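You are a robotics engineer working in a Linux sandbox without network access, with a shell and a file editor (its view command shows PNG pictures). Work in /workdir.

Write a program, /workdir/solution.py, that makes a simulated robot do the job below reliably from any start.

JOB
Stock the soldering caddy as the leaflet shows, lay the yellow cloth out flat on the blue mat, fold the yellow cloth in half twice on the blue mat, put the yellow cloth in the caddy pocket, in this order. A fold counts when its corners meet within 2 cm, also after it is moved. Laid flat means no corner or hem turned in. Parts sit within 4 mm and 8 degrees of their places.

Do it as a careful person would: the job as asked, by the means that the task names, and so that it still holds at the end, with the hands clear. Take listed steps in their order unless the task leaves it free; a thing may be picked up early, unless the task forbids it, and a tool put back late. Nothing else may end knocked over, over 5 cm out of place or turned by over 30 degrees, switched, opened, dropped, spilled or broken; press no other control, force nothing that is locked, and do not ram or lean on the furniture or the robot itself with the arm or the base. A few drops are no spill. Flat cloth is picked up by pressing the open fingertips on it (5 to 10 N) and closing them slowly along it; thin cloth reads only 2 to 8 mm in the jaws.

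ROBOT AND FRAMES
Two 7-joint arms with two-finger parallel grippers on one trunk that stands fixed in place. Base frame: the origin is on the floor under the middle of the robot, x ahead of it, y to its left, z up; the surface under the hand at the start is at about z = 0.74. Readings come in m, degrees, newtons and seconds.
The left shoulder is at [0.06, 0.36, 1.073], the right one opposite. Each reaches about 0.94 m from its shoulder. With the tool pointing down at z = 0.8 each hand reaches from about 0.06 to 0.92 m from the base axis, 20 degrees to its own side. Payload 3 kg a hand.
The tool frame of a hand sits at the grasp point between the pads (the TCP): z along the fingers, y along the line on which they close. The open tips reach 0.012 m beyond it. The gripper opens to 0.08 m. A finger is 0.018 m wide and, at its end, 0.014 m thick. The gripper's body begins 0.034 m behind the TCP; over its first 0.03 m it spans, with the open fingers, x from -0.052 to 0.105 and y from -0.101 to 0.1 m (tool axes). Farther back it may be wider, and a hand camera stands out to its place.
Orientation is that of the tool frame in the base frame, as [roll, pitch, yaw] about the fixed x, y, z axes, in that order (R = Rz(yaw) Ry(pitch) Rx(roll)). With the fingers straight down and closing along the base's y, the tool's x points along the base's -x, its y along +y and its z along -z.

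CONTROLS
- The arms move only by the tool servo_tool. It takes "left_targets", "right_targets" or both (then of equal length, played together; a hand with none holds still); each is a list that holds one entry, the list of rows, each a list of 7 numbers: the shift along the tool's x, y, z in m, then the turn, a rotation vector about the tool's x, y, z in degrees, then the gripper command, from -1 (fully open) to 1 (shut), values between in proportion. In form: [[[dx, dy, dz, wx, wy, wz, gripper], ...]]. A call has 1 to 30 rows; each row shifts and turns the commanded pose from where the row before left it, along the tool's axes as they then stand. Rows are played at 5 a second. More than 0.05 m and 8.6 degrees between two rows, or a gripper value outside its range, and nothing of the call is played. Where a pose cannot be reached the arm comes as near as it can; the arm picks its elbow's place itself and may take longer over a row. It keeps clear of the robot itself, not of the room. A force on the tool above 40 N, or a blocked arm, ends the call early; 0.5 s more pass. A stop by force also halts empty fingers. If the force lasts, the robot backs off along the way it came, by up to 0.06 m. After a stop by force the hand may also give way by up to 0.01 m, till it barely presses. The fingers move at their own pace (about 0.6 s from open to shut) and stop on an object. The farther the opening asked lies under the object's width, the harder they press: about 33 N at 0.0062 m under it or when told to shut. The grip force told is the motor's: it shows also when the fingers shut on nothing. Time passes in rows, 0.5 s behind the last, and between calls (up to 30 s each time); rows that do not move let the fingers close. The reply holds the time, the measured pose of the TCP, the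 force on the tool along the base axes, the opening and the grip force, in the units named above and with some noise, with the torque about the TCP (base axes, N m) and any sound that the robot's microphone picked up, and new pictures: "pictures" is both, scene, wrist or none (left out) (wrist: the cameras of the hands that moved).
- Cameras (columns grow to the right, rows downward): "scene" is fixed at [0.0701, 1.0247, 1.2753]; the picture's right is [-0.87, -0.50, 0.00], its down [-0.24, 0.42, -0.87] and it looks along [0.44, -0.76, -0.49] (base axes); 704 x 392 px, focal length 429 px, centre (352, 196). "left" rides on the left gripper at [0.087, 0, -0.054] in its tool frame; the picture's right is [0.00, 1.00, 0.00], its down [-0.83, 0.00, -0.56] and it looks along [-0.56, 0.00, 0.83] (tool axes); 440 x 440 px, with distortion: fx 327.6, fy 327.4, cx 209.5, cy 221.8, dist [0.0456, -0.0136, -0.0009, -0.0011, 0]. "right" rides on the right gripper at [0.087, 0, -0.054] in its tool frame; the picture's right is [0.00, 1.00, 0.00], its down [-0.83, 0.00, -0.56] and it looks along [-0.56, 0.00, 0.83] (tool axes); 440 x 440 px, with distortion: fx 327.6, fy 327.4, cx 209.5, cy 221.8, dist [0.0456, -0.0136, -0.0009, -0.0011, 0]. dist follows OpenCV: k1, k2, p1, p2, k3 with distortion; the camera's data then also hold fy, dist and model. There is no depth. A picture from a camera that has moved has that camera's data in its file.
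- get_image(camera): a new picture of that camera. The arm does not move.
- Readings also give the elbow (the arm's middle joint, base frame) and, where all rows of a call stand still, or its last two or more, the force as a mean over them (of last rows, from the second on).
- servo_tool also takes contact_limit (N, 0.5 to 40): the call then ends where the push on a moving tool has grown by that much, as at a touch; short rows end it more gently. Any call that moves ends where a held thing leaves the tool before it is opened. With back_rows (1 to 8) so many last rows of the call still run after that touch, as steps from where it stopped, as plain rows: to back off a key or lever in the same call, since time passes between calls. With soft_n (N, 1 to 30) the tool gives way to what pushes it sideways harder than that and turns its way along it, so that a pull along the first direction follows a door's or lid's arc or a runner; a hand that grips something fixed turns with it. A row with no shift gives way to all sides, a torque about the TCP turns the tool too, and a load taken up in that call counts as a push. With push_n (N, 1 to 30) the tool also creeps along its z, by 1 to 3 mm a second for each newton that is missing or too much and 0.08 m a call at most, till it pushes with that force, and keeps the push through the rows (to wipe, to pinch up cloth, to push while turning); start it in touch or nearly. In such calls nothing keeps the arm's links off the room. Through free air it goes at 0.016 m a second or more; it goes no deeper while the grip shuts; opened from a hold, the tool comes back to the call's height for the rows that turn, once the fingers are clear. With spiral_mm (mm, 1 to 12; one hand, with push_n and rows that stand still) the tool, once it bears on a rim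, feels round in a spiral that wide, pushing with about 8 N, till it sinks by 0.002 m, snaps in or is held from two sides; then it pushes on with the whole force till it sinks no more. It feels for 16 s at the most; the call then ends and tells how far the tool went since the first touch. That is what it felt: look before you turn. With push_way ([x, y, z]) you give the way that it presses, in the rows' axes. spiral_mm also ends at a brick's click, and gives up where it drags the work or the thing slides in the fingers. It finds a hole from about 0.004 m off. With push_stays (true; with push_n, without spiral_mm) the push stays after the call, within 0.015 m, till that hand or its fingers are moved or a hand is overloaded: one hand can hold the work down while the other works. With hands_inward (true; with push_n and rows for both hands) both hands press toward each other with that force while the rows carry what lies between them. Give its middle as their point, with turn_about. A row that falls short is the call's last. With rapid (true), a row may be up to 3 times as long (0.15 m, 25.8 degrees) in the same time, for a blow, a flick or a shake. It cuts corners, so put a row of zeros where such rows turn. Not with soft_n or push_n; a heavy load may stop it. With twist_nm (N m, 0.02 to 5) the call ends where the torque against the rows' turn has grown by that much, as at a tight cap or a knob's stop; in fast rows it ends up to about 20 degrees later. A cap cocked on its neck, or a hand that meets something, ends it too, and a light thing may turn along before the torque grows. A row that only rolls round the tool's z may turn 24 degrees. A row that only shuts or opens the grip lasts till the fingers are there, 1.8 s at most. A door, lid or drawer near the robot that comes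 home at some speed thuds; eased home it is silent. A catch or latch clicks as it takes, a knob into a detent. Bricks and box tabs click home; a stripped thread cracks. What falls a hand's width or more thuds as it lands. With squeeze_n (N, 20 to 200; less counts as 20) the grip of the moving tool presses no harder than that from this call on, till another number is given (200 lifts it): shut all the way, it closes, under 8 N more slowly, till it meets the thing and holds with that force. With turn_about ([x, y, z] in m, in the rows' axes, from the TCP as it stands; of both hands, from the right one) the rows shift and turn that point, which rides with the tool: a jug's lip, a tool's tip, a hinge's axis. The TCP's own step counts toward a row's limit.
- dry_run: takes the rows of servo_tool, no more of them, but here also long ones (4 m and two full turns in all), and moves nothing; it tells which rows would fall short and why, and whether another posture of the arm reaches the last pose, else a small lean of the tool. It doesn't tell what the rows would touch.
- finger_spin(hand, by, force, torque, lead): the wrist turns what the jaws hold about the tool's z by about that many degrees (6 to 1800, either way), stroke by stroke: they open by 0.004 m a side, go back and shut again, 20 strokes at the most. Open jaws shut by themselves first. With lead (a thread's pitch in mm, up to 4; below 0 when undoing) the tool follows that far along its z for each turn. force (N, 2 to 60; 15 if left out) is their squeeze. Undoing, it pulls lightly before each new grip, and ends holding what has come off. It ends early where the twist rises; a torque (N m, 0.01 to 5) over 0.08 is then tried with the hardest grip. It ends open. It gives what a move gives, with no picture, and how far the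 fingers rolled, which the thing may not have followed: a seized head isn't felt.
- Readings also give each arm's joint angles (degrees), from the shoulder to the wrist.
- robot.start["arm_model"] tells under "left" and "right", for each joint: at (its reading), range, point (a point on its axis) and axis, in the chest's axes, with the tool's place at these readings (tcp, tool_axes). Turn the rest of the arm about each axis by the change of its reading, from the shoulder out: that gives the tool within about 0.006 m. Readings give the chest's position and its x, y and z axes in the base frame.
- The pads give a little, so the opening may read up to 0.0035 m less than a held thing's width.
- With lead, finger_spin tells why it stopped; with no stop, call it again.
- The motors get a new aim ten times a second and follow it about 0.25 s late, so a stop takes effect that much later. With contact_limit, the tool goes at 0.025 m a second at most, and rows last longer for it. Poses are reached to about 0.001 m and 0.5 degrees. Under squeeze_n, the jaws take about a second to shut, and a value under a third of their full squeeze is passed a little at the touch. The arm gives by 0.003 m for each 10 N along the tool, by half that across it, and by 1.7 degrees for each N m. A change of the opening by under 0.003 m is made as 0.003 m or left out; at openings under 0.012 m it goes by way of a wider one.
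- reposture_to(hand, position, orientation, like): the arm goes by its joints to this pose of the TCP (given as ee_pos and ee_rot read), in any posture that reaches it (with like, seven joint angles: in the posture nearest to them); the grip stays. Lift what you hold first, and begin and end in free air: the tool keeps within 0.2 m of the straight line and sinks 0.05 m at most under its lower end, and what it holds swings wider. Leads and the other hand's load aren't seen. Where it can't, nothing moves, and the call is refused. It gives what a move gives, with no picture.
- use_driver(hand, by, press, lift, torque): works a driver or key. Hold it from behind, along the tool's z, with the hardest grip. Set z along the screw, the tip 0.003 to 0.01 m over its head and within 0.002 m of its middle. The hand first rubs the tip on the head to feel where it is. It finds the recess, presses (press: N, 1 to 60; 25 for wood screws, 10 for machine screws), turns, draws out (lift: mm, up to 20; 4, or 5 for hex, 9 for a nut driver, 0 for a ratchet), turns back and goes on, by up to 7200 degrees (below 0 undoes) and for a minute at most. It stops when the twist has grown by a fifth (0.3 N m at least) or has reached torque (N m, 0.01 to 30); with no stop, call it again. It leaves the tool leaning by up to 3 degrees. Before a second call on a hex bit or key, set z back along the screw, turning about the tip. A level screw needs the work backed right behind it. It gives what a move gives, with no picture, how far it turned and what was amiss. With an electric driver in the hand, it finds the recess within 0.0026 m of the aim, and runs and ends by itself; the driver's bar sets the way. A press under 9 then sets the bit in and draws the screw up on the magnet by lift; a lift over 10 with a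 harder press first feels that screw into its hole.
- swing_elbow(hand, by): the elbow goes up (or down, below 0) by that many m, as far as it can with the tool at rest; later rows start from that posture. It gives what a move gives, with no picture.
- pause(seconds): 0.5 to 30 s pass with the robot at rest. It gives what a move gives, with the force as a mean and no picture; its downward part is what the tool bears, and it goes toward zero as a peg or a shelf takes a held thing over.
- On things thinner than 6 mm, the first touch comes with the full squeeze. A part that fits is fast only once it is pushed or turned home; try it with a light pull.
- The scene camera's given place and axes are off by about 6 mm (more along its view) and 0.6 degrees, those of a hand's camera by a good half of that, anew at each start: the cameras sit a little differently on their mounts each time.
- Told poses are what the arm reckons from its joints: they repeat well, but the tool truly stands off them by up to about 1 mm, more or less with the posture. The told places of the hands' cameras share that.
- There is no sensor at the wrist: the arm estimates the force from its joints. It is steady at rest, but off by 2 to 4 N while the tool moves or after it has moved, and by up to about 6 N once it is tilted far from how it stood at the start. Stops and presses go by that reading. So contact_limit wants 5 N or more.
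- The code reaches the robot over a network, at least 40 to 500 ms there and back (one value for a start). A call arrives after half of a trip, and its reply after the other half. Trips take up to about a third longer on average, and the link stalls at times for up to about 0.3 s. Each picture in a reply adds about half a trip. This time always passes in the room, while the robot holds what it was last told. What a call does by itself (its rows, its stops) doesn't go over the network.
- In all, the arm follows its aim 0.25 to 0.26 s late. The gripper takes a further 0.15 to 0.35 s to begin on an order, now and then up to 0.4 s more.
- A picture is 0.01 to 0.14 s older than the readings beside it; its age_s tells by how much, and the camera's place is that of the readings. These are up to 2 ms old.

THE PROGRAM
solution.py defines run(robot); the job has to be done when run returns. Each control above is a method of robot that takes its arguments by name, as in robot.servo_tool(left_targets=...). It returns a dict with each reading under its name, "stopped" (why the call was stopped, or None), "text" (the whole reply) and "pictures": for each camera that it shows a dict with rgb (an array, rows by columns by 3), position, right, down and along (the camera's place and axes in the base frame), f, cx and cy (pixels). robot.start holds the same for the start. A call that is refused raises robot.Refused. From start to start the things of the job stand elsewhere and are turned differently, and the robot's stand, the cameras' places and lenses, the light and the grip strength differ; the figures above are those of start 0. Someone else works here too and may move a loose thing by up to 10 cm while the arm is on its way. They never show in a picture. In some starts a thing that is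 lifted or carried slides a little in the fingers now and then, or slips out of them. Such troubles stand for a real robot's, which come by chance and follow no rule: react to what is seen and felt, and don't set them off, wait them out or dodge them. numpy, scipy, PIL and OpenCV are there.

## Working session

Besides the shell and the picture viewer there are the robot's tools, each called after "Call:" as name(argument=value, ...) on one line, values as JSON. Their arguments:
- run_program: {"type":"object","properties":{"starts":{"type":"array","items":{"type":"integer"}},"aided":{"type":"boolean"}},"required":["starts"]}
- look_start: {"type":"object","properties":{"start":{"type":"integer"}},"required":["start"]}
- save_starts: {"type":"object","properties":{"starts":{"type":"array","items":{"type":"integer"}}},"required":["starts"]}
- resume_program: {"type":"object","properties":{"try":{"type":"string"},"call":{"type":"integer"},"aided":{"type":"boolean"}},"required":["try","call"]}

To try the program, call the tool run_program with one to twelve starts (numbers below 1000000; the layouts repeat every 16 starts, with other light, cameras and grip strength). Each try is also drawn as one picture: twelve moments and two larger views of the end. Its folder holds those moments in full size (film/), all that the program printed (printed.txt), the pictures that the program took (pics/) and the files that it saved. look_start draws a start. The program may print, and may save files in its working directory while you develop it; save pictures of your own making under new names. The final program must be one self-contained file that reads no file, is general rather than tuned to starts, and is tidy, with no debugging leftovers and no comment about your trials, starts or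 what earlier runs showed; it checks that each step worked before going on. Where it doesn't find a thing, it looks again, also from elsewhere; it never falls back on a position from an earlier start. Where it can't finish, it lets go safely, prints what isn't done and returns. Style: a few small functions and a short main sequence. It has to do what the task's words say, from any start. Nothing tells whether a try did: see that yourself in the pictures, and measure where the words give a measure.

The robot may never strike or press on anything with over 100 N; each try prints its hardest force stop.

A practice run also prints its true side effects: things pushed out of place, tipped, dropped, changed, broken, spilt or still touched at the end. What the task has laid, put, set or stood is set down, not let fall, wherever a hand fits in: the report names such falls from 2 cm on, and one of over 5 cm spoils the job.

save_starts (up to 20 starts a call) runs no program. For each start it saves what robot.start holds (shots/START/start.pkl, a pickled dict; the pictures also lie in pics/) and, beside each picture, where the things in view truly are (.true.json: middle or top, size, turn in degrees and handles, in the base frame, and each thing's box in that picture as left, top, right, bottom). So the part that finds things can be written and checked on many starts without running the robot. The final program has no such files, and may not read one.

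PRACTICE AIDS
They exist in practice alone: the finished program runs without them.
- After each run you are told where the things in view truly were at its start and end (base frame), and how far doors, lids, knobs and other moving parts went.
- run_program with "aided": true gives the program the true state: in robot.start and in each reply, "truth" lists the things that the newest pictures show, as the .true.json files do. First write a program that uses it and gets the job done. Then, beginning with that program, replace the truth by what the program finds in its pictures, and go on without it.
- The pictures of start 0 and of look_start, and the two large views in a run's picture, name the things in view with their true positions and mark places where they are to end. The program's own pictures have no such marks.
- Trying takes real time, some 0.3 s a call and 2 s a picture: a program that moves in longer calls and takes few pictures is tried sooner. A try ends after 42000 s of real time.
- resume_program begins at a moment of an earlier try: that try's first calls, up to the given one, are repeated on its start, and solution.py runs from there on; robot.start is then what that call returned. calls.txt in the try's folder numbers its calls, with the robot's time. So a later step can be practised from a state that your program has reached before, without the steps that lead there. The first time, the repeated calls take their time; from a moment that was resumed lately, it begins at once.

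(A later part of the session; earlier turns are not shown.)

Call:
run_program(starts=[688,690,692,695,697,698,701,703,705,707,710,715], aided=true)

```text
start 688: the program ran to its end; ended at 818 s after 314 calls; force stops 0; side effects: none; picture: runs/043_start688/film.png
truly, at the start (base frame, m): cleaner bottle middle [0.698, 0.386, 0.796], turned -94.0 degrees; flux bottle middle [0.765, 0.28, 0.78], turned 42.0 degrees; solder paste jar middle [0.619, 0.386, 0.772], turned -90.0 degrees; solder tube middle [0.535, 0.329, 0.789], turned -87.0 degrees; tip tinner pot middle [0.555, 0.386, 0.767], turned -90.0 degrees; solder mask bottle middle [0.407, 0.283, 0.752], turned 90.0 degrees; swab box middle [0.486, 0.417, 0.788], turned 84.0 degrees; braid box middle [0.491, 0.32, 0.776], turned -90.0 degrees; yellow cloth middle [0.544, -0.3, 0.756], its own corners [[0.636, -0.247, 0.742], [0.602, -0.327, 0.741], [0.504, -0.332, 0.741], [0.467, -0.223, 0.741]], 32% lying open; blue mat top [0.795, 0.095, 0.74], turned 90.0 degrees; caddy pocket top [0.585, 0.041, 0.754], turned -90.0 degrees; soldering caddy middle [0.585, 0.104, 0.761], turned -90.0 degrees; caddy board middle [0.585, 0.17, 0.75], turned -90.0 degrees
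truly, at the end (base frame, m): cleaner bottle middle [0.698, 0.386, 0.796], turned -94.0 degrees; flux bottle middle [0.765, 0.28, 0.78], turned 42.0 degrees; solder paste jar middle [0.619, 0.386, 0.772], turned -90.0 degrees; solder tube middle [0.535, 0.329, 0.789], turned -87.0 degrees; tip tinner pot middle [0.555, 0.386, 0.767], turned -90.0 degrees; solder mask bottle middle [0.407, 0.283, 0.752], turned 90.0 degrees; swab box middle [0.486, 0.417, 0.788], turned 84.0 degrees; braid box middle [0.491, 0.32, 0.776], turned -90.0 degrees; yellow cloth middle [0.549, -0.259, 0.747], its own corners [[0.547, -0.113, 0.745], [0.55, -0.113, 0.744], [0.417, -0.336, 0.744], [0.425, -0.331, 0.745]], 44% lying open; blue mat top [0.795, 0.095, 0.74], turned 90.0 degrees; caddy pocket top [0.585, 0.041, 0.754], turned -90.0 degrees; logger box middle [0.525, -0.61, 0.76], turned -87.0 degrees; servo box middle [0.685, -0.61, 0.757], turned -87.0 degrees; caddy leaflet middle [0.909, -0.014, 0.873], turned -92.0 degrees; soldering caddy middle [0.585, 0.104, 0.761], turned -90.0 degrees
truly, parts that move: brown carton left bottom flap turns from 90 (shut) to 0 (open) degrees: 0 at the start, 0 to 0 on the way, 0 at the end; brown carton front bottom flap turns from 90 (shut) to 0 (open) degrees: 0 at the start, 0 to 0 on the way, 0 at the end; brown carton left wall turns from 90 (shut) to 0 (open) degrees: 2 at the start, 2 to 2 on the way, 2 at the end; brown carton left top flap turns from 90 (shut) to 0 (open) degrees: 0 at the start, 0 to 0 on the way, 0 at the end
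UNFINISHED time

start 690: the program ran to its end; ended at 832 s after 308 calls; force stops 1, the hardest at 52 N; side effects: none; picture: runs/043_start690/film.png
truly, at the start (base frame, m): cleaner bottle middle [0.662, 0.561, 0.796], turned 57.0 degrees; flux bottle middle [0.697, 0.436, 0.78], turned -139.0 degrees; solder paste jar middle [0.571, 0.524, 0.772], turned -102.0 degrees; solder tube middle [0.462, 0.589, 0.779], turned 14.0 degrees; tip tinner pot middle [0.505, 0.536, 0.767], turned -90.0 degrees; solder mask bottle middle [0.591, 0.586, 0.776], turned 178.0 degrees; swab box middle [0.417, 0.637, 0.752], turned 169.0 degrees; braid box middle [0.359, 0.456, 0.749], turned 122.0 degrees; yellow cloth middle [0.565, -0.079, 0.758], its own corners [[0.669, -0.064, 0.745], [0.614, -0.122, 0.741], [0.529, -0.101, 0.741], [0.509, 0.001, 0.741]], 29% lying open; blue mat top [0.745, 0.245, 0.74], turned 90.0 degrees; caddy pocket top [0.535, 0.191, 0.754], turned -90.0 degrees
truly, at the end (base frame, m): flux bottle middle [0.697, 0.436, 0.78], turned -139.0 degrees; solder tube middle [0.462, 0.589, 0.779], turned 14.0 degrees; tip tinner pot middle [0.505, 0.536, 0.767], turned -90.0 degrees; swab box middle [0.417, 0.637, 0.752], turned 169.0 degrees; yellow cloth middle [0.601, -0.17, 0.748], its own corners [[0.579, -0.223, 0.761], [0.547, -0.102, 0.744], [0.563, -0.015, 0.741], [0.68, -0.167, 0.743]], 40% lying open; blue mat top [0.745, 0.245, 0.74], turned 90.0 degrees; caddy pocket top [0.535, 0.191, 0.754], turned -90.0 degrees; servo box middle [0.635, -0.46, 0.757], turned -87.0 degrees; logger box middle [0.475, -0.46, 0.76], turned -87.0 degrees; soldering caddy middle [0.535, 0.254, 0.761], turned -90.0 degrees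; caddy board middle [0.535, 0.32, 0.75], turned -90.0 degrees; brown carton left top flap middle [0.595, -0.62, 0.748], turned to 0.0 degrees (shut 90.0, open 0.0); brown carton left wall middle [0.515, -0.62, 0.748], turned to 2.0 degrees (shut 90.0, open 0.0); brown carton left bottom flap middle [0.435, -0.62, 0.748], turned to 0.0 degrees (shut 90.0, open 0.0); brown carton front top flap middle [0.599, -0.655, 0.742], turned to 0.0 degrees (shut 90.0, open 0.0); brown carton front bottom flap middle [0.431, -0.655, 0.742], turned to 0.0 degrees (shut 90.0, open 0.0)
truly, parts that move: brown carton left bottom flap turns from 90 (shut) to 0 (open) degrees: 0 at the start, 0 to 0 on the way, 0 at the end; brown carton front bottom flap turns from 90 (shut) to 0 (open) degrees: 0 at the start, 0 to 0 on the way, 0 at the end; brown carton left wall turns from 90 (shut) to 0 (open) degrees: 2 at the start, 2 to 2 on the way, 2 at the end; brown carton back bottom flap turns from 90 (shut) to 0 (open) degrees: 0 at the start, 0 to 0 on the way, 0 at the end; brown carton back wall turns from 90 (shut) to 0 (open) degrees: 178 at the start, 178 to 178 on the way, 178 at the end; brown carton left top flap turns from 90 (shut) to 0 (open) degrees: 0 at the start, 0 to 0 on the way, 0 at the end; brown carton front top flap turns from 90 (shut) to 0 (open) degrees: 0 at the start, 0 to 0 on the way, 0 at the end
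UNFINISHED time

start 692: the program ran to its end; ended at 895 s after 307 calls; force stops 0; side effects: none; picture: runs/043_start692/film.png
truly, at the start (base frame, m): cleaner bottle middle [0.535, 0.547, 0.76], turned -11.0 degrees; flux bottle middle [0.585, 0.339, 0.78], turned -31.0 degrees; solder paste jar middle [0.469, 0.436, 0.772], turned -90.0 degrees; solder tube middle [0.492, 0.521, 0.75], turned 180.0 degrees; tip tinner pot middle [0.376, 0.491, 0.762], turned 155.0 degrees; solder mask bottle middle [0.308, 0.431, 0.786], turned -23.0 degrees; swab box middle [0.26, 0.533, 0.761], turned -48.0 degrees; braid box middle [0.28, 0.377, 0.772], turned 175.0 degrees; yellow cloth middle [0.441, -0.191, 0.756], its own corners [[0.527, -0.11, 0.743], [0.511, -0.207, 0.741], [0.411, -0.235, 0.741], [0.356, -0.118, 0.751]], 32% lying open; blue mat top [0.645, 0.145, 0.74], turned 90.0 degrees; caddy pocket top [0.435, 0.091, 0.754], turned -90.0 degrees; soldering caddy middle [0.435, 0.154, 0.761], turned -90.0 degrees; caddy board middle [0.435, 0.22, 0.75], turned -90.0 degrees; caddy leaflet middle [0.772, 0.101, 0.873], turned -106.0 degrees
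truly, at the end (base frame, m): cleaner bottle middle [0.535, 0.547, 0.76], turned -11.0 degrees; solder paste jar middle [0.469, 0.436, 0.772], turned -90.0 degrees; solder tube middle [0.492, 0.521, 0.75], turned 180.0 degrees; tip tinner pot middle [0.376, 0.491, 0.762], turned 155.0 degrees; solder mask bottle middle [0.308, 0.431, 0.786], turned -23.0 degrees; swab box middle [0.26, 0.533, 0.761], turned -48.0 degrees; braid box middle [0.28, 0.377, 0.772], turned 175.0 degrees; yellow cloth middle [0.491, -0.235, 0.743], its own corners [[0.339, -0.301, 0.742], [0.349, -0.287, 0.741], [0.557, -0.085, 0.741], [0.545, -0.094, 0.742]], 50% lying open; blue mat top [0.645, 0.145, 0.74], turned 90.0 degrees; caddy pocket top [0.435, 0.091, 0.754], turned -90.0 degrees; soldering caddy middle [0.435, 0.154, 0.761], turned -90.0 degrees; caddy board middle [0.435, 0.22, 0.75], turned -90.0 degrees; servo box middle [0.535, -0.56, 0.757], turned -87.0 degrees; caddy leaflet middle [0.774, 0.103, 0.873], turned -106.0 degrees
truly, parts that move: brown carton left wall turns from 90 (shut) to 0 (open) degrees: 2 at the start, 2 to 2 on the way, 2 at the end; brown carton left top flap turns from 90 (shut) to 0 (open) degrees: 0 at the start, 0 to 0 on the way, 0 at the end; brown carton front top flap turns from 90 (shut) to 0 (open) degrees: 0 at the start, 0 to 0 on the way, 0 at the end
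UNFINISHED time

start 695: the program ran to its end; ended at 929 s after 362 calls; force stops 2, the hardest at 52 N; side effects: none; picture: runs/043_start695/film.png
truly, at the start (base frame, m): cleaner bottle middle [0.609, 0.383, 0.796], turned 0.0 degrees; flux bottle middle [0.635, 0.264, 0.78], turned -74.0 degrees; solder paste jar middle [0.462, 0.419, 0.772], turned -36.0 degrees; solder tube middle [0.504, 0.303, 0.789], turned 1.0 degrees; tip tinner pot middle [0.452, 0.328, 0.767], turned -155.0 degrees; solder mask bottle middle [0.296, 0.262, 0.752], turned 92.0 degrees; swab box middle [0.401, 0.405, 0.788], turned 99.0 degrees; braid box middle [0.37, 0.355, 0.776], turned -12.0 degrees; yellow cloth middle [0.539, -0.231, 0.759], its own corners [[0.642, -0.227, 0.755], [0.581, -0.289, 0.741], [0.487, -0.235, 0.741], [0.551, -0.141, 0.741]], 25% lying open; blue mat top [0.695, 0.095, 0.74], turned 90.0 degrees; caddy pocket top [0.485, 0.041, 0.754], turned -90.0 degrees; caddy leaflet middle [0.812, 0.01, 0.873], turned -83.0 degrees; soldering caddy middle [0.485, 0.104, 0.761], turned -90.0 degrees; caddy board middle [0.485, 0.17, 0.75], turned -90.0 degrees
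truly, at the end (base frame, m): cleaner bottle middle [0.609, 0.383, 0.796], turned 0.0 degrees; flux bottle middle [0.635, 0.264, 0.78], turned -74.0 degrees; solder paste jar middle [0.462, 0.419, 0.772], turned -36.0 degrees; solder tube middle [0.504, 0.303, 0.789], turned 1.0 degrees; tip tinner pot middle [0.452, 0.328, 0.767], turned -155.0 degrees; solder mask bottle middle [0.296, 0.262, 0.752], turned 92.0 degrees; swab box middle [0.401, 0.405, 0.788], turned 99.0 degrees; braid box middle [0.37, 0.355, 0.776], turned -12.0 degrees; yellow cloth middle [0.53, -0.288, 0.743], its own corners [[0.432, -0.455, 0.759], [0.69, -0.381, 0.752], [0.637, -0.116, 0.747], [0.361, -0.183, 0.759]], 95% lying open; caddy pocket top [0.485, 0.041, 0.754], turned -90.0 degrees; soldering caddy middle [0.485, 0.104, 0.761], turned -90.0 degrees; caddy board middle [0.485, 0.17, 0.75], turned -90.0 degrees
UNFINISHED time

start 697: the program ran to its end; ended at 833 s after 316 calls; force stops 0; side effects: none; picture: runs/043_start697/film.png
truly, at the start (base frame, m): cleaner bottle middle [0.607, 0.485, 0.76], turned -1.0 degrees; flux bottle middle [0.635, 0.283, 0.78], turned -162.0 degrees; solder paste jar middle [0.546, 0.367, 0.772], turned -179.0 degrees; solder tube middle [0.528, 0.412, 0.789], turned -63.0 degrees; tip tinner pot middle [0.453, 0.418, 0.767], turned 157.0 degrees; solder mask bottle middle [0.315, 0.461, 0.752], turned -105.0 degrees; swab box middle [0.391, 0.386, 0.788], turned -90.0 degrees; braid box middle [0.311, 0.389, 0.749], turned 65.0 degrees; yellow cloth middle [0.54, -0.257, 0.757], its own corners [[0.653, -0.233, 0.741], [0.584, -0.3, 0.741], [0.447, -0.271, 0.744], [0.565, -0.203, 0.764]], 26% lying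 open; blue mat top [0.695, 0.095, 0.74], turned 90.0 degrees; caddy pocket top [0.485, 0.041, 0.754], turned -90.0 degrees; soldering caddy middle [0.485, 0.104, 0.761], turned -90.0 degrees; caddy board middle [0.485, 0.17, 0.75], turned -90.0 degrees; caddy leaflet middle [0.805, 0.22, 0.873], turned -83.0 degrees
truly, at the end (base frame, m): cleaner bottle middle [0.607, 0.485, 0.76], turned -1.0 degrees; flux bottle middle [0.635, 0.283, 0.78], turned -162.0 degrees; solder paste jar middle [0.544, 0.366, 0.772], turned 180.0 degrees; solder tube middle [0.527, 0.412, 0.789], turned -65.0 degrees; tip tinner pot middle [0.452, 0.419, 0.767], turned 156.0 degrees; solder mask bottle middle [0.315, 0.461, 0.752], turned -105.0 degrees; swab box middle [0.389, 0.388, 0.788], turned -91.0 degrees; braid box middle [0.311, 0.389, 0.749], turned 65.0 degrees; yellow cloth middle [0.557, -0.271, 0.742], its own corners [[0.394, -0.161, 0.741], [0.658, -0.097, 0.745], [0.731, -0.375, 0.753], [0.455, -0.442, 0.741]], 95% lying open; blue mat top [0.695, 0.095, 0.74], turned 90.0 degrees; caddy pocket top [0.477, 0.042, 0.754], turned -91.0 degrees; servo box middle [0.585, -0.61, 0.757], turned -87.0 degrees; brown carton left wall middle [0.465, -0.77, 0.748], turned to 2.0 degrees (shut 90.0, open 0.0); soldering caddy middle [0.478, 0.105, 0.761], turned -91.0 degrees; brown carton left top flap middle [0.545, -0.77, 0.748], turned to 0.0 degrees (shut 90.0, open 0.0); caddy board middle [0.479, 0.171, 0.75], turned -91.0 degrees
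truly, parts that move: brown carton left top flap turns from 90 (shut) to 0 (open) degrees: 0 at the start, 0 to 0 on the way, 0 at the end; brown carton left wall turns from 90 (shut) to 0 (open) degrees: 2 at the start, 2 to 2 on the way, 2 at the end
UNFINISHED time

start 698: the program ran to its end; ended at 886 s after 359 calls; force stops 1, the hardest at 55 N; side effects: none; picture: runs/043_start698/film.png
truly, at the start (base frame, m): cleaner bottle middle [0.579, 0.349, 0.796], turned -91.0 degrees; flux bottle middle [0.681, 0.302, 0.754], turned -89.0 degrees; solder paste jar middle [0.512, 0.286, 0.772], turned -163.0 degrees; solder tube middle [0.527, 0.421, 0.75], turned 0.0 degrees; tip tinner pot middle [0.332, 0.237, 0.763], turned 77.0 degrees; solder mask bottle middle [0.303, 0.314, 0.752], turned -90.0 degrees; swab box middle [0.42, 0.268, 0.788], turned -129.0 degrees; braid box middle [0.471, 0.389, 0.766], turned -160.0 degrees; yellow cloth middle [0.463, -0.244, 0.758], its own corners [[0.574, -0.269, 0.743], [0.504, -0.306, 0.741], [0.412, -0.228, 0.741], [0.5, -0.182, 0.761]], 28% lying open; blue mat top [0.695, 0.045, 0.74], turned 90.0 degrees; caddy pocket top [0.485, -0.009, 0.754], turned -90.0 degrees; caddy leaflet middle [0.807, 0.129, 0.873], turned -93.0 degrees; soldering caddy middle [0.485, 0.054, 0.761], turned -90.0 degrees; caddy board middle [0.485, 0.12, 0.75], turned -90.0 degrees
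truly, at the end (base frame, m): cleaner bottle middle [0.579, 0.349, 0.796], turned -91.0 degrees; flux bottle middle [0.681, 0.302, 0.754], turned -89.0 degrees; solder paste jar middle [0.512, 0.286, 0.772], turned -163.0 degrees; solder tube middle [0.527, 0.421, 0.75], turned 0.0 degrees; tip tinner pot middle [0.332, 0.237, 0.763], turned 77.0 degrees; solder mask bottle middle [0.303, 0.314, 0.752], turned -90.0 degrees; swab box middle [0.42, 0.268, 0.788], turned -129.0 degrees; braid box middle [0.471, 0.389, 0.766], turned -160.0 degrees; yellow cloth middle [0.486, -0.02, 0.76], its own corners [[0.543, 0.046, 0.755], [0.563, 0.05, 0.755], [0.563, 0.049, 0.76], [0.55, 0.05, 0.769]], 27% lying open; blue mat top [0.695, 0.045, 0.74], turned 90.0 degrees; caddy pocket top [0.485, -0.009, 0.754], turned -90.0 degrees; soldering caddy middle [0.485, 0.054, 0.761], turned -90.0 degrees; caddy board middle [0.485, 0.12, 0.75], turned -90.0 degrees; caddy leaflet middle [0.807, 0.129, 0.873], turned -93.0 degrees
truly, parts that move: brown carton left top flap turns from 90 (shut) to 0 (open) degrees: 0 at the start, 0 to 0 on the way, 0 at the end; brown carton left wall turns from 90 (shut) to 0 (open) degrees: 2 at the start, 2 to 2 on the way, 2 at the end
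done 885.4

start 701: the program ran to its end; ended at 919 s after 323 calls; force stops 1, the hardest at 48 N; side effects: none; picture: runs/043_start701/film.png
truly, at the start (base frame, m): cleaner bottle middle [0.745, 0.404, 0.76], turned 88.0 degrees; flux bottle middle [0.685, 0.239, 0.78], turned 94.0 degrees; solder paste jar middle [0.537, 0.326, 0.772], turned -156.0 degrees; solder tube middle [0.42, 0.435, 0.779], turned 99.0 degrees; tip tinner pot middle [0.505, 0.386, 0.767], turned -90.0 degrees; solder mask bottle middle [0.614, 0.414, 0.786], turned 162.0 degrees; swab box middle [0.432, 0.38, 0.788], turned -47.0 degrees; braid box middle [0.441, 0.32, 0.776], turned -90.0 degrees; yellow cloth middle [0.567, -0.191, 0.759], its own corners [[0.673, -0.178, 0.741], [0.602, -0.247, 0.741], [0.518, -0.182, 0.741], [0.623, -0.124, 0.755]], 27% lying open; blue mat top [0.745, 0.095, 0.74], turned 90.0 degrees; caddy pocket top [0.535, 0.041, 0.754], turned -90.0 degrees; soldering caddy middle [0.535, 0.104, 0.761], turned -90.0 degrees; caddy board middle [0.535, 0.17, 0.75], turned -90.0 degrees
truly, at the end (base frame, m): cleaner bottle middle [0.745, 0.404, 0.76], turned 88.0 degrees; flux bottle middle [0.685, 0.239, 0.78], turned 94.0 degrees; solder paste jar middle [0.537, 0.326, 0.772], turned -156.0 degrees; solder tube middle [0.42, 0.435, 0.779], turned 99.0 degrees; tip tinner pot middle [0.505, 0.386, 0.767], turned -90.0 degrees; solder mask bottle middle [0.614, 0.414, 0.786], turned 162.0 degrees; swab box middle [0.432, 0.38, 0.788], turned -47.0 degrees; braid box middle [0.441, 0.32, 0.776], turned -90.0 degrees; yellow cloth middle [0.565, -0.27, 0.742], its own corners [[0.41, -0.144, 0.756], [0.437, -0.432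, 0.741], [0.722, -0.395, 0.743], [0.687, -0.117, 0.751]], 98% lying open; blue mat top [0.745, 0.095, 0.74], turned 90.0 degrees; caddy pocket top [0.535, 0.041, 0.754], turned -90.0 degrees; servo box middle [0.635, -0.61, 0.757], turned -87.0 degrees; soldering caddy middle [0.535, 0.104, 0.761], turned -90.0 degrees; caddy board middle [0.535, 0.17, 0.75], turned -90.0 degrees; brown carton left top flap middle [0.595, -0.77, 0.748], turned to 0.0 degrees (shut 90.0, open 0.0)
truly, parts that move: brown carton left bottom flap turns from 90 (shut) to 0 (open) degrees: 0 at the start, 0 to 0 on the way, 0 at the end; brown carton left wall turns from 90 (shut) to 0 (open) degrees: 2 at the start, 2 to 2 on the way, 2 at the end; brown carton left top flap turns from 90 (shut) to 0 (open) degrees: 0 at the start, 0 to 0 on the way, 0 at the end
UNFINISHED time

start 703: the program ran to its end; ended at 829 s after 317 calls; force stops 0; side effects: none; picture: runs/043_start703/film.png
truly, at the start (base frame, m): cleaner bottle middle [0.528, 0.49, 0.76], turned -178.0 degrees; flux bottle middle [0.613, 0.294, 0.78], turned -179.0 degrees; solder paste jar middle [0.462, 0.368, 0.772], turned -2.0 degrees; solder tube middle [0.469, 0.32, 0.789], turned -90.0 degrees; tip tinner pot middle [0.405, 0.386, 0.767], turned -90.0 degrees; solder mask bottle middle [0.252, 0.348, 0.752], turned 90.0 degrees; swab box middle [0.3, 0.476, 0.752], turned 47.0 degrees; braid box middle [0.341, 0.32, 0.776], turned -90.0 degrees; yellow cloth middle [0.385, -0.214, 0.756], its own corners [[0.501, -0.205, 0.743], [0.434, -0.26, 0.741], [0.289, -0.224, 0.741], [0.328, -0.104, 0.741]], 31% lying open; blue mat top [0.645, 0.095, 0.74], turned 90.0 degrees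; caddy pocket top [0.435, 0.041, 0.754], turned -90.0 degrees; soldering caddy middle [0.435, 0.104, 0.761], turned -90.0 degrees; caddy board middle [0.435, 0.17, 0.75], turned -90.0 degrees; caddy leaflet middle [0.758, 0.18, 0.873], turned -86.0 degrees
truly, at the end (base frame, m): cleaner bottle middle [0.528, 0.49, 0.76], turned -178.0 degrees; flux bottle middle [0.613, 0.294, 0.78], turned -179.0 degrees; solder paste jar middle [0.462, 0.368, 0.772], turned -2.0 degrees; solder tube middle [0.469, 0.32, 0.789], turned -90.0 degrees; tip tinner pot middle [0.405, 0.386, 0.767], turned -90.0 degrees; solder mask bottle middle [0.252, 0.348, 0.752], turned 90.0 degrees; swab box middle [0.3, 0.476, 0.752], turned 47.0 degrees; braid box middle [0.341, 0.32, 0.776], turned -90.0 degrees; yellow cloth middle [0.541, -0.319, 0.742], its own corners [[0.697, -0.454, 0.746], [0.408, -0.466, 0.747], [0.386, -0.192, 0.753], [0.674, -0.159, 0.746]], 97% lying open; blue mat top [0.645, 0.095, 0.74], turned 90.0 degrees; caddy pocket top [0.435, 0.041, 0.754], turned -90.0 degrees; logger box middle [0.375, -0.61, 0.76], turned -87.0 degrees; servo box middle [0.535, -0.61, 0.757], turned -87.0 degrees; brown carton left wall middle [0.415, -0.77, 0.748], turned to 2.0 degrees (shut 90.0, open 0.0); brown carton left top flap middle [0.495, -0.77, 0.748], turned to 0.0 degrees (shut 90.0, open 0.0); soldering caddy middle [0.435, 0.104, 0.761], turned -90.0 degrees
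truly, parts that move: brown carton left wall turns from 90 (shut) to 0 (open) degrees: 2 at the start, 2 to 2 on the way, 2 at the end; brown carton left top flap turns from 90 (shut) to 0 (open) degrees: 0 at the start, 0 to 0 on the way, 0 at the end; brown carton left bottom flap turns from 90 (shut) to 0 (open) degrees: 0 at the start, 0 to 0 on the way, 0 at the end
UNFINISHED time

start 705: the program ran to its end; ended at 489 s after 206 calls; force stops 2, the hardest at 62 N; side effects: none; picture: runs/043_start705/film.png
truly, at the start (base frame, m): cleaner bottle middle [0.62, 0.485, 0.796], turned 93.0 degrees; flux bottle middle [0.615, 0.404, 0.79], turned -68.0 degrees; solder paste jar middle [0.519, 0.408, 0.772], turned -146.0 degrees; solder tube middle [0.556, 0.461, 0.789], turned -54.0 degrees; tip tinner pot middle [0.533, 0.529, 0.765], turned -121.0 degrees; solder mask bottle middle [0.408, 0.534, 0.776], turned 127.0 degrees; swab box middle [0.638, 0.538, 0.778], turned 165.0 degrees; braid box middle [0.36, 0.431, 0.749], turned -52.0 degrees; yellow cloth middle [0.592, -0.141, 0.757], its own corners [[0.702, -0.122, 0.744], [0.647, -0.193, 0.741], [0.547, -0.156, 0.741], [0.551, -0.037, 0.741]], 28% lying open; blue mat top [0.745, 0.195, 0.74], turned 90.0 degrees; caddy pocket top [0.535, 0.141, 0.754], turned -90.0 degrees; soldering caddy middle [0.535, 0.204, 0.761], turned -90.0 degrees; caddy board middle [0.535, 0.27, 0.75], turned -90.0 degrees; caddy leaflet middle [0.872, 0.161, 0.873], turned -104.0 degrees
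truly, at the end (base frame, m): cleaner bottle middle [0.62, 0.485, 0.796], turned 93.0 degrees; flux bottle middle [0.615, 0.404, 0.79], turned -68.0 degrees; solder paste jar middle [0.519, 0.408, 0.772], turned -146.0 degrees; solder tube middle [0.556, 0.461, 0.789], turned -54.0 degrees; tip tinner pot middle [0.533, 0.529, 0.765], turned -121.0 degrees; solder mask bottle middle [0.408, 0.534, 0.776], turned 127.0 degrees; swab box middle [0.638, 0.538, 0.778], turned 165.0 degrees; braid box middle [0.36, 0.431, 0.749], turned -52.0 degrees; yellow cloth middle [0.535, 0.132, 0.758], its own corners [[0.595, 0.21, 0.756], [0.592, 0.206, 0.755], [0.597, 0.206, 0.766], [0.599, 0.204, 0.766]], 26% lying open; blue mat top [0.745, 0.195, 0.74], turned 90.0 degrees; caddy pocket top [0.535, 0.141, 0.754], turned -90.0 degrees; soldering caddy middle [0.535, 0.204, 0.761], turned -90.0 degrees; caddy board middle [0.535, 0.27, 0.75], turned -90.0 degrees; caddy leaflet middle [0.88, 0.169, 0.873], turned -103.0 degrees
truly, parts that move: brown carton left bottom flap turns from 90 (shut) to 0 (open) degrees: 0 at the start, 0 to 0 on the way, 0 at the end; brown carton left wall turns from 90 (shut) to 0 (open) degrees: 2 at the start, 2 to 2 on the way, 2 at the end; brown carton left top flap turns from 90 (shut) to 0 (open) degrees: 0 at the start, 0 to 0 on the way, 0 at the end
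done 488.2

start 707: the program ran to its end; ended at 707 s after 291 calls; force stops 1, the hardest at 90 N; side effects: none; picture: runs/043_start707/film.png
truly, at the start (base frame, m): cleaner bottle middle [0.581, 0.386, 0.796], turned -90.0 degrees; flux bottle middle [0.676, 0.287, 0.754], turned 89.0 degrees; solder paste jar middle [0.514, 0.46, 0.757], turned 4.0 degrees; solder tube middle [0.579, 0.439, 0.779], turned 136.0 degrees; tip tinner pot middle [0.454, 0.431, 0.764], turned -66.0 degrees; solder mask bottle middle [0.436, 0.347, 0.786], turned -58.0 degrees; swab box middle [0.502, 0.327, 0.788], turned 70.0 degrees; braid box middle [0.372, 0.38, 0.776], turned -116.0 degrees; yellow cloth middle [0.447, -0.254, 0.762], its own corners [[0.544, -0.235, 0.741], [0.485, -0.3, 0.741], [0.408, -0.291, 0.741], [0.458, -0.149, 0.76]], 22% lying open; blue mat top [0.695, 0.095, 0.74], turned 90.0 degrees; caddy pocket top [0.485, 0.041, 0.754], turned -90.0 degrees; soldering caddy middle [0.485, 0.104, 0.761], turned -90.0 degrees; caddy board middle [0.485, 0.17, 0.75], turned -90.0 degrees; caddy leaflet middle [0.793, -0.002, 0.873], turned -83.0 degrees
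truly, at the end (base frame, m): cleaner bottle middle [0.581, 0.386, 0.796], turned -90.0 degrees; flux bottle middle [0.676, 0.287, 0.754], turned 89.0 degrees; solder paste jar middle [0.514, 0.46, 0.757], turned 4.0 degrees; solder tube middle [0.579, 0.439, 0.779], turned 136.0 degrees; tip tinner pot middle [0.454, 0.431, 0.764], turned -66.0 degrees; solder mask bottle middle [0.436, 0.347, 0.786], turned -58.0 degrees; swab box middle [0.502, 0.327, 0.788], turned 70.0 degrees; braid box middle [0.372, 0.38, 0.776], turned -116.0 degrees; yellow cloth middle [0.481, 0.028, 0.758], its own corners [[0.548, 0.094, 0.755], [0.541, 0.096, 0.775], [0.554, 0.099, 0.759], [0.553, 0.096, 0.757]], 26% lying open; blue mat top [0.695, 0.095, 0.74], turned 90.0 degrees; caddy pocket top [0.485, 0.041, 0.754], turned -90.0 degrees; soldering caddy middle [0.485, 0.104, 0.761], turned -90.0 degrees; caddy board middle [0.485, 0.17, 0.75], turned -90.0 degrees; caddy leaflet middle [0.793, -0.002, 0.873], turned -83.0 degrees
truly, parts that move: brown carton left top flap turns from 90 (shut) to 0 (open) degrees: 0 at the start, 0 to 0 on the way, 0 at the end
done 706.2

start 710: the program ran to its end; ended at 813 s after 349 calls; force stops 0; side effects: none; picture: runs/043_start710/film.png
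truly, at the start (base frame, m): cleaner bottle middle [0.717, 0.423, 0.76], turned -42.0 degrees; flux bottle middle [0.688, 0.24, 0.78], turned 131.0 degrees; solder paste jar middle [0.372, 0.405, 0.757], turned -141.0 degrees; solder tube middle [0.61, 0.346, 0.789], turned 146.0 degrees; tip tinner pot middle [0.572, 0.274, 0.767], turned 154.0 degrees; solder mask bottle middle [0.484, 0.261, 0.786], turned -13.0 degrees; swab box middle [0.529, 0.35, 0.788], turned -70.0 degrees; braid box middle [0.476, 0.35, 0.776], turned -70.0 degrees; yellow cloth middle [0.498, -0.24, 0.76], its own corners [[0.6, -0.232, 0.742], [0.534, -0.287, 0.741], [0.444, -0.23, 0.741], [0.542, -0.165, 0.749]], 24% lying open; blue mat top [0.745, 0.045, 0.74], turned 90.0 degrees; caddy pocket top [0.535, -0.009, 0.754], turned -90.0 degrees; soldering caddy middle [0.535, 0.054, 0.761], turned -90.0 degrees; caddy board middle [0.535, 0.12, 0.75], turned -90.0 degrees; caddy leaflet middle [0.87, 0.01, 0.873], turned -92.0 degrees
truly, at the end (base frame, m): cleaner bottle middle [0.717, 0.423, 0.76], turned -42.0 degrees; flux bottle middle [0.688, 0.24, 0.78], turned 131.0 degrees; solder tube middle [0.61, 0.346, 0.789], turned 146.0 degrees; yellow cloth middle [0.489, -0.349, 0.748], its own corners [[0.606, -0.293, 0.741], [0.463, -0.478, 0.752], [0.626, -0.364, 0.743], [0.409, -0.204, 0.751]], 46% lying open; blue mat top [0.745, 0.045, 0.74], turned 90.0 degrees; caddy pocket top [0.535, -0.009, 0.754], turned -90.0 degrees; soldering caddy middle [0.535, 0.054, 0.761], turned -90.0 degrees; caddy board middle [0.535, 0.12, 0.75], turned -90.0 degrees
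UNFINISHED time

start 715: the program ran to its end; ended at 915 s after 363 calls; force stops 0; side effects: none; picture: runs/043_start715/film.png
truly, at the start (base frame, m): cleaner bottle middle [0.631, 0.436, 0.796], turned -90.0 degrees; flux bottle middle [0.69, 0.359, 0.78], turned -88.0 degrees; solder paste jar middle [0.58, 0.371, 0.772], turned -48.0 degrees; solder tube middle [0.55, 0.483, 0.779], turned 134.0 degrees; tip tinner pot middle [0.501, 0.413, 0.767], turned -70.0 degrees; solder mask bottle middle [0.352, 0.442, 0.752], turned -89.0 degrees; swab box middle [0.447, 0.486, 0.778], turned -11.0 degrees; braid box middle [0.38, 0.337, 0.772], turned 28.0 degrees; yellow cloth middle [0.539, -0.233, 0.762], its own corners [[0.631, -0.21, 0.741], [0.572, -0.283, 0.741], [0.487, -0.229, 0.743], [0.583, -0.169, 0.744]], 20% lying open; blue mat top [0.745, 0.145, 0.74], turned 90.0 degrees; caddy pocket top [0.535, 0.091, 0.754], turned -90.0 degrees; soldering caddy middle [0.535, 0.154, 0.761], turned -90.0 degrees; caddy board middle [0.535, 0.22, 0.75], turned -90.0 degrees; caddy leaflet middle [0.837, 0.224, 0.873], turned -91.0 degrees
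truly, at the end (base frame, m): cleaner bottle middle [0.631, 0.436, 0.796], turned -90.0 degrees; flux bottle middle [0.69, 0.359, 0.78], turned -88.0 degrees; solder paste jar middle [0.58, 0.371, 0.772], turned -48.0 degrees; solder tube middle [0.55, 0.483, 0.779], turned 134.0 degrees; tip tinner pot middle [0.501, 0.413, 0.767], turned -70.0 degrees; solder mask bottle middle [0.352, 0.442, 0.752], turned -89.0 degrees; swab box middle [0.447, 0.486, 0.778], turned -11.0 degrees; braid box middle [0.38, 0.337, 0.772], turned 28.0 degrees; yellow cloth middle [0.533, 0.077, 0.758], its own corners [[0.599, 0.144, 0.757], [0.597, 0.138, 0.767], [0.609, 0.137, 0.76], [0.605, 0.138, 0.755]], 26% lying open; blue mat top [0.745, 0.145, 0.74], turned 90.0 degrees; caddy pocket top [0.535, 0.091, 0.754], turned -90.0 degrees; soldering caddy middle [0.535, 0.154, 0.761], turned -90.0 degrees; caddy board middle [0.535, 0.22, 0.75], turned -90.0 degrees; caddy leaflet middle [0.837, 0.224, 0.873], turned -91.0 degrees
truly, parts that move: brown carton left bottom flap turns from 90 (shut) to 0 (open) degrees: 0 at the start, 0 to 0 on the way, 0 at the end; brown carton left wall turns from 90 (shut) to 0 (open) degrees: 2 at the start, 2 to 2 on the way, 2 at the end; brown carton left top flap turns from 90 (shut) to 0 (open) degrees: 0 at the start, 0 to 0 on the way, 0 at the end
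UNFINISHED time
```

```bash
cd /workdir && ./lc.sh 043 705 707 715 710 2>&1 | cut -c1-220 | head -220
```

```text
== 705
0.28
0.28
0.28 SWr w3.5 short
0.45 P2.1 w3.0/2.3 T179-181 F
0.94 z1,1,1,5 s236 [a0.93 290,287 m43 d34] [a0.93 290,287 m43 d34] P2.9 w2.8/3.2 T204-224 F
0.98 z1,15,1,1 s277 [a0.98 290,294 m11 d7] >0.98 z1,15,1,1 s277 [a0.98 292,293 m12 d8]~ short short short >0.98 z1,15,1,1 s277 [a0.99 293,294 m11 d7]~ short short short >0.98 z1,15,1,1 s277 [a0.99 293,294 m11 d7] [a0.99 
0.99 z1,10,1,1 s277 [a0.99 293,293 m10 d7] >0.99 z1,10,1,1 s277 [a0.99 295,293 m11 d7]~ short short short short >0.99 z1,10,1,1 s277 [a0.99 295,294 m11 d7]~ short short short >0.99 z1,10,1,1 s277 [a0.99 295,294 m11 d7] [
   AIM off [-3.4,-0.6] len [284,292] z [4,1,10,1] w 0.044 open 0.98 w2.3/2.3 T253-257 ONCE gaps [5,7,290,291,294,295] z [4,11,9,6] folded? [1.7,2.9,0.4,1.4] missing [4,3,1,0] 1.007 lacks1 w5.1/2.3 T121-131 TWICE gaps [3,
== 707
short
0.22
0.22
0.22 SWr w4.2
0.32 P0.6 w3.4/3.1 T197-246 F
0.42 P1.7 w1.8/3.1 T237-282 F
0.95 z4,1,3,12 s275 [a0.95 287,288 m16 d11] >0.95 z4,1,3,12 s275 [a0.95 290,290 m17 d12]~~ short >1.0 z4,1,1,11 s277 [a1.00 293,295 m12 d8]~ short short short >1.0 z4,1,1,11 s277 [a1.00 293,294 m12 d7] [a1.00 293,294 m12
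0.98 z16,8,1,1 s263 [a0.97 289,295 m19 d14] >0.98 z16,8,1,1 s263 [a0.98 290,295 m17 d12]~ short >0.98 z15,18,1,1 s268 [a0.98 292,296 m22 d16]~~ >0.99 z12,17,1,1 s270 [a0.98 292,295 m24 d16] [a0.98 292,295 m24 d16] P3.2 w
0.93 z1,1,1,14 s262 [a0.93 283,285 m22 d16] >0.93 z1,1,1,14 s262 [a0.94 286,285 m22 d15]~ short short short >0.93 z1,1,1,14 s262 [a0.94 287,286 m22 d15]~ short short short >0.93 z1,1,1,14 s262 [a0.94 286,285 m23 d15] [a0
0.99 z13,14,6,1 s272 [a0.98 290,293 m13 d9] >0.99 z13,14,6,1 s272 [a0.99 292,294 m11 d7]~ >0.99 z13,20,6,1 s279 [a0.99 292,294 m6 d3] [a0.99 292,294 m6 d3] short >1.0 z6,14,6,1 s285 rm13 [a0.99 293,294 m3 d2]
   AIM off [0.9,-0.3] len [291,294] z [6,14,6,1] w 0.044 open 1.0 w2.9/2.6 T253-250 ONCE gaps [4,16,291,292,295,296] z [12,16,1,9] folded? [1.1,2,-3.5,2.7] missing [4,5,1,2] 0.997 lacks1 w6.0/6.2 T120-129 short TWICE gap
== 715
0.2
0.2
0.2 SWr w3.4
0.36 P0.9 w3.0/4.6 T167-280 F
0.59 P3.5 w3.4/3.0 T265-278 F
0.96 z2,7,1,14 s260 [a0.95 286,291 m10 d8] >0.96 z2,7,1,14 s260 [a0.97 288,292 m8 d7] [a0.97 288,292 m8 d7] >0.97 z2,7,1,6 s265 rm61 [a0.97 289,291 m7 d5]
   AIM off [2.1,0.7] len [274,292] z [7,1,6,2] w 0.044 open 0.97 w3.0/3.0 T256-264 ONCE gaps [11,39,284,294,296,305] z [1,1,1,7] folded? [8.2,15.7,3.8,1.6] missing [4,9,3,1] 1.042
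0.53 SWltop w2.3
0.29 SWr w3.4
0.42 P-0.0 short regrip w0.0/3.4 FAILED
0.41 P0.1 w3.4/3.8 T230-279 N
0.49 P1.8 w2.3/3.0 !force !force T130-123 F short
0.65 P2.0 !left w1.9/4.2 T161-175 F
0.68 P0.5 !left w3.0/3.4 T173-184 N
0.7 P1.8 w3.4/2.7 T189-190 F
0.71 SWr w4.2
0.38 P1.3 w3.8/2.3 T246-282 F
0.77 P3.6 w3.0/4.2 T265-278 F
0.97 z7,11,11,1 s269 [a0.96 288,294 m20 d15] >0.97 z7,11,11,1 s269 [a0.99 290,294 m19 d16]~ >0.97 z7,12,11,1 s276 [a0.96 285,294 m10 d8]~~ short >0.98 z9,12,11,1 s279 [a0.99 292,295 m10 d9] [a0.99 292,295 m10 d9] >0.97 z
   AIM off [1.2,3.5] len [286,288] z [10,1,1,7] w 0.044 open 0.97 w3.0/3.0 T261-262 ONCE gaps [4,19,279,282,293,296] z [11,3,1,11] folded? [2.2,2.3,1.5,1.1] missing [2,6,1,1] 1.002 lacks-2 w4.9/2.7 T119-128 TWICE gaps [6
== 710
short
0.24
0.24
0.24 SWr w2.6
0.36 SWr w3.3
0.49 P2.0 w3.0/3.6 ended ended ended ended ended ended ended T157-180 F
0.7 P2.6 regrip w0.0/1.0 FAILED
0.68 P0.3 !force regrip !force !force !force w2.6/2.6 !force T206-248 N
0.93 z2,19,16,15 s270 [a0.92 283,287 m16 d12] >0.93 z2,19,16,15 s270 [a0.93 283,287 m13 d11]~ >0.95 z2,8,5,15 s271 [a0.94 283,293 m18 d14]~ >0.95 z2,6,5,15 s270 [a0.95 285,293 m23 d17] [a0.95 285,293 m23 d17] P3.2 !left 
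0.84 P2.7 w4.0/2.6 T188-195 F ended ended ended ended ended ended ended ended ended short short
0.76 P1.6 short regrip w1.7/3.0 T214-249 F
0.95 z1,1,1,1 s266 [a0.94 288,285 m13 d10] >0.95 z1,1,1,1 s266 [a0.95 289,286 m13 d10]~ short~ short short short >0.96 z1,1,1,1 s266 [a0.95 289,285 m13 d10]~~ short short short >0.96 z1,1,1,1 s266 [a0.95 289,285 m13 d10]
0.99 z5,16,11,12 s284 [a0.98 293,293 m12 d9] >0.99 z5,16,11,12 s284 [a0.99 294,294 m7 d6] [a0.99 294,294 m7 d6] >0.99 z4,11,7,13 s286 rm42 [a0.99 294,293 m4 d5]
   AIM off [0.2,4.1] len [293,288] z [4,11,13,7] w 0.044 open 0.99 w2.3/2.3 T255-256 ONCE gaps [12,14,292,293,296,297] z [1,13,14,1] folded? [3.2,2.5,0.3,2.8] missing [3,3,1,0] 1.008 lacks5 lacks0 w6.3/2.0 T115-125 TWICE
0.26 FETCH w2.0
0.36 P1.5 w3.3/3.6 T245-280 F
```

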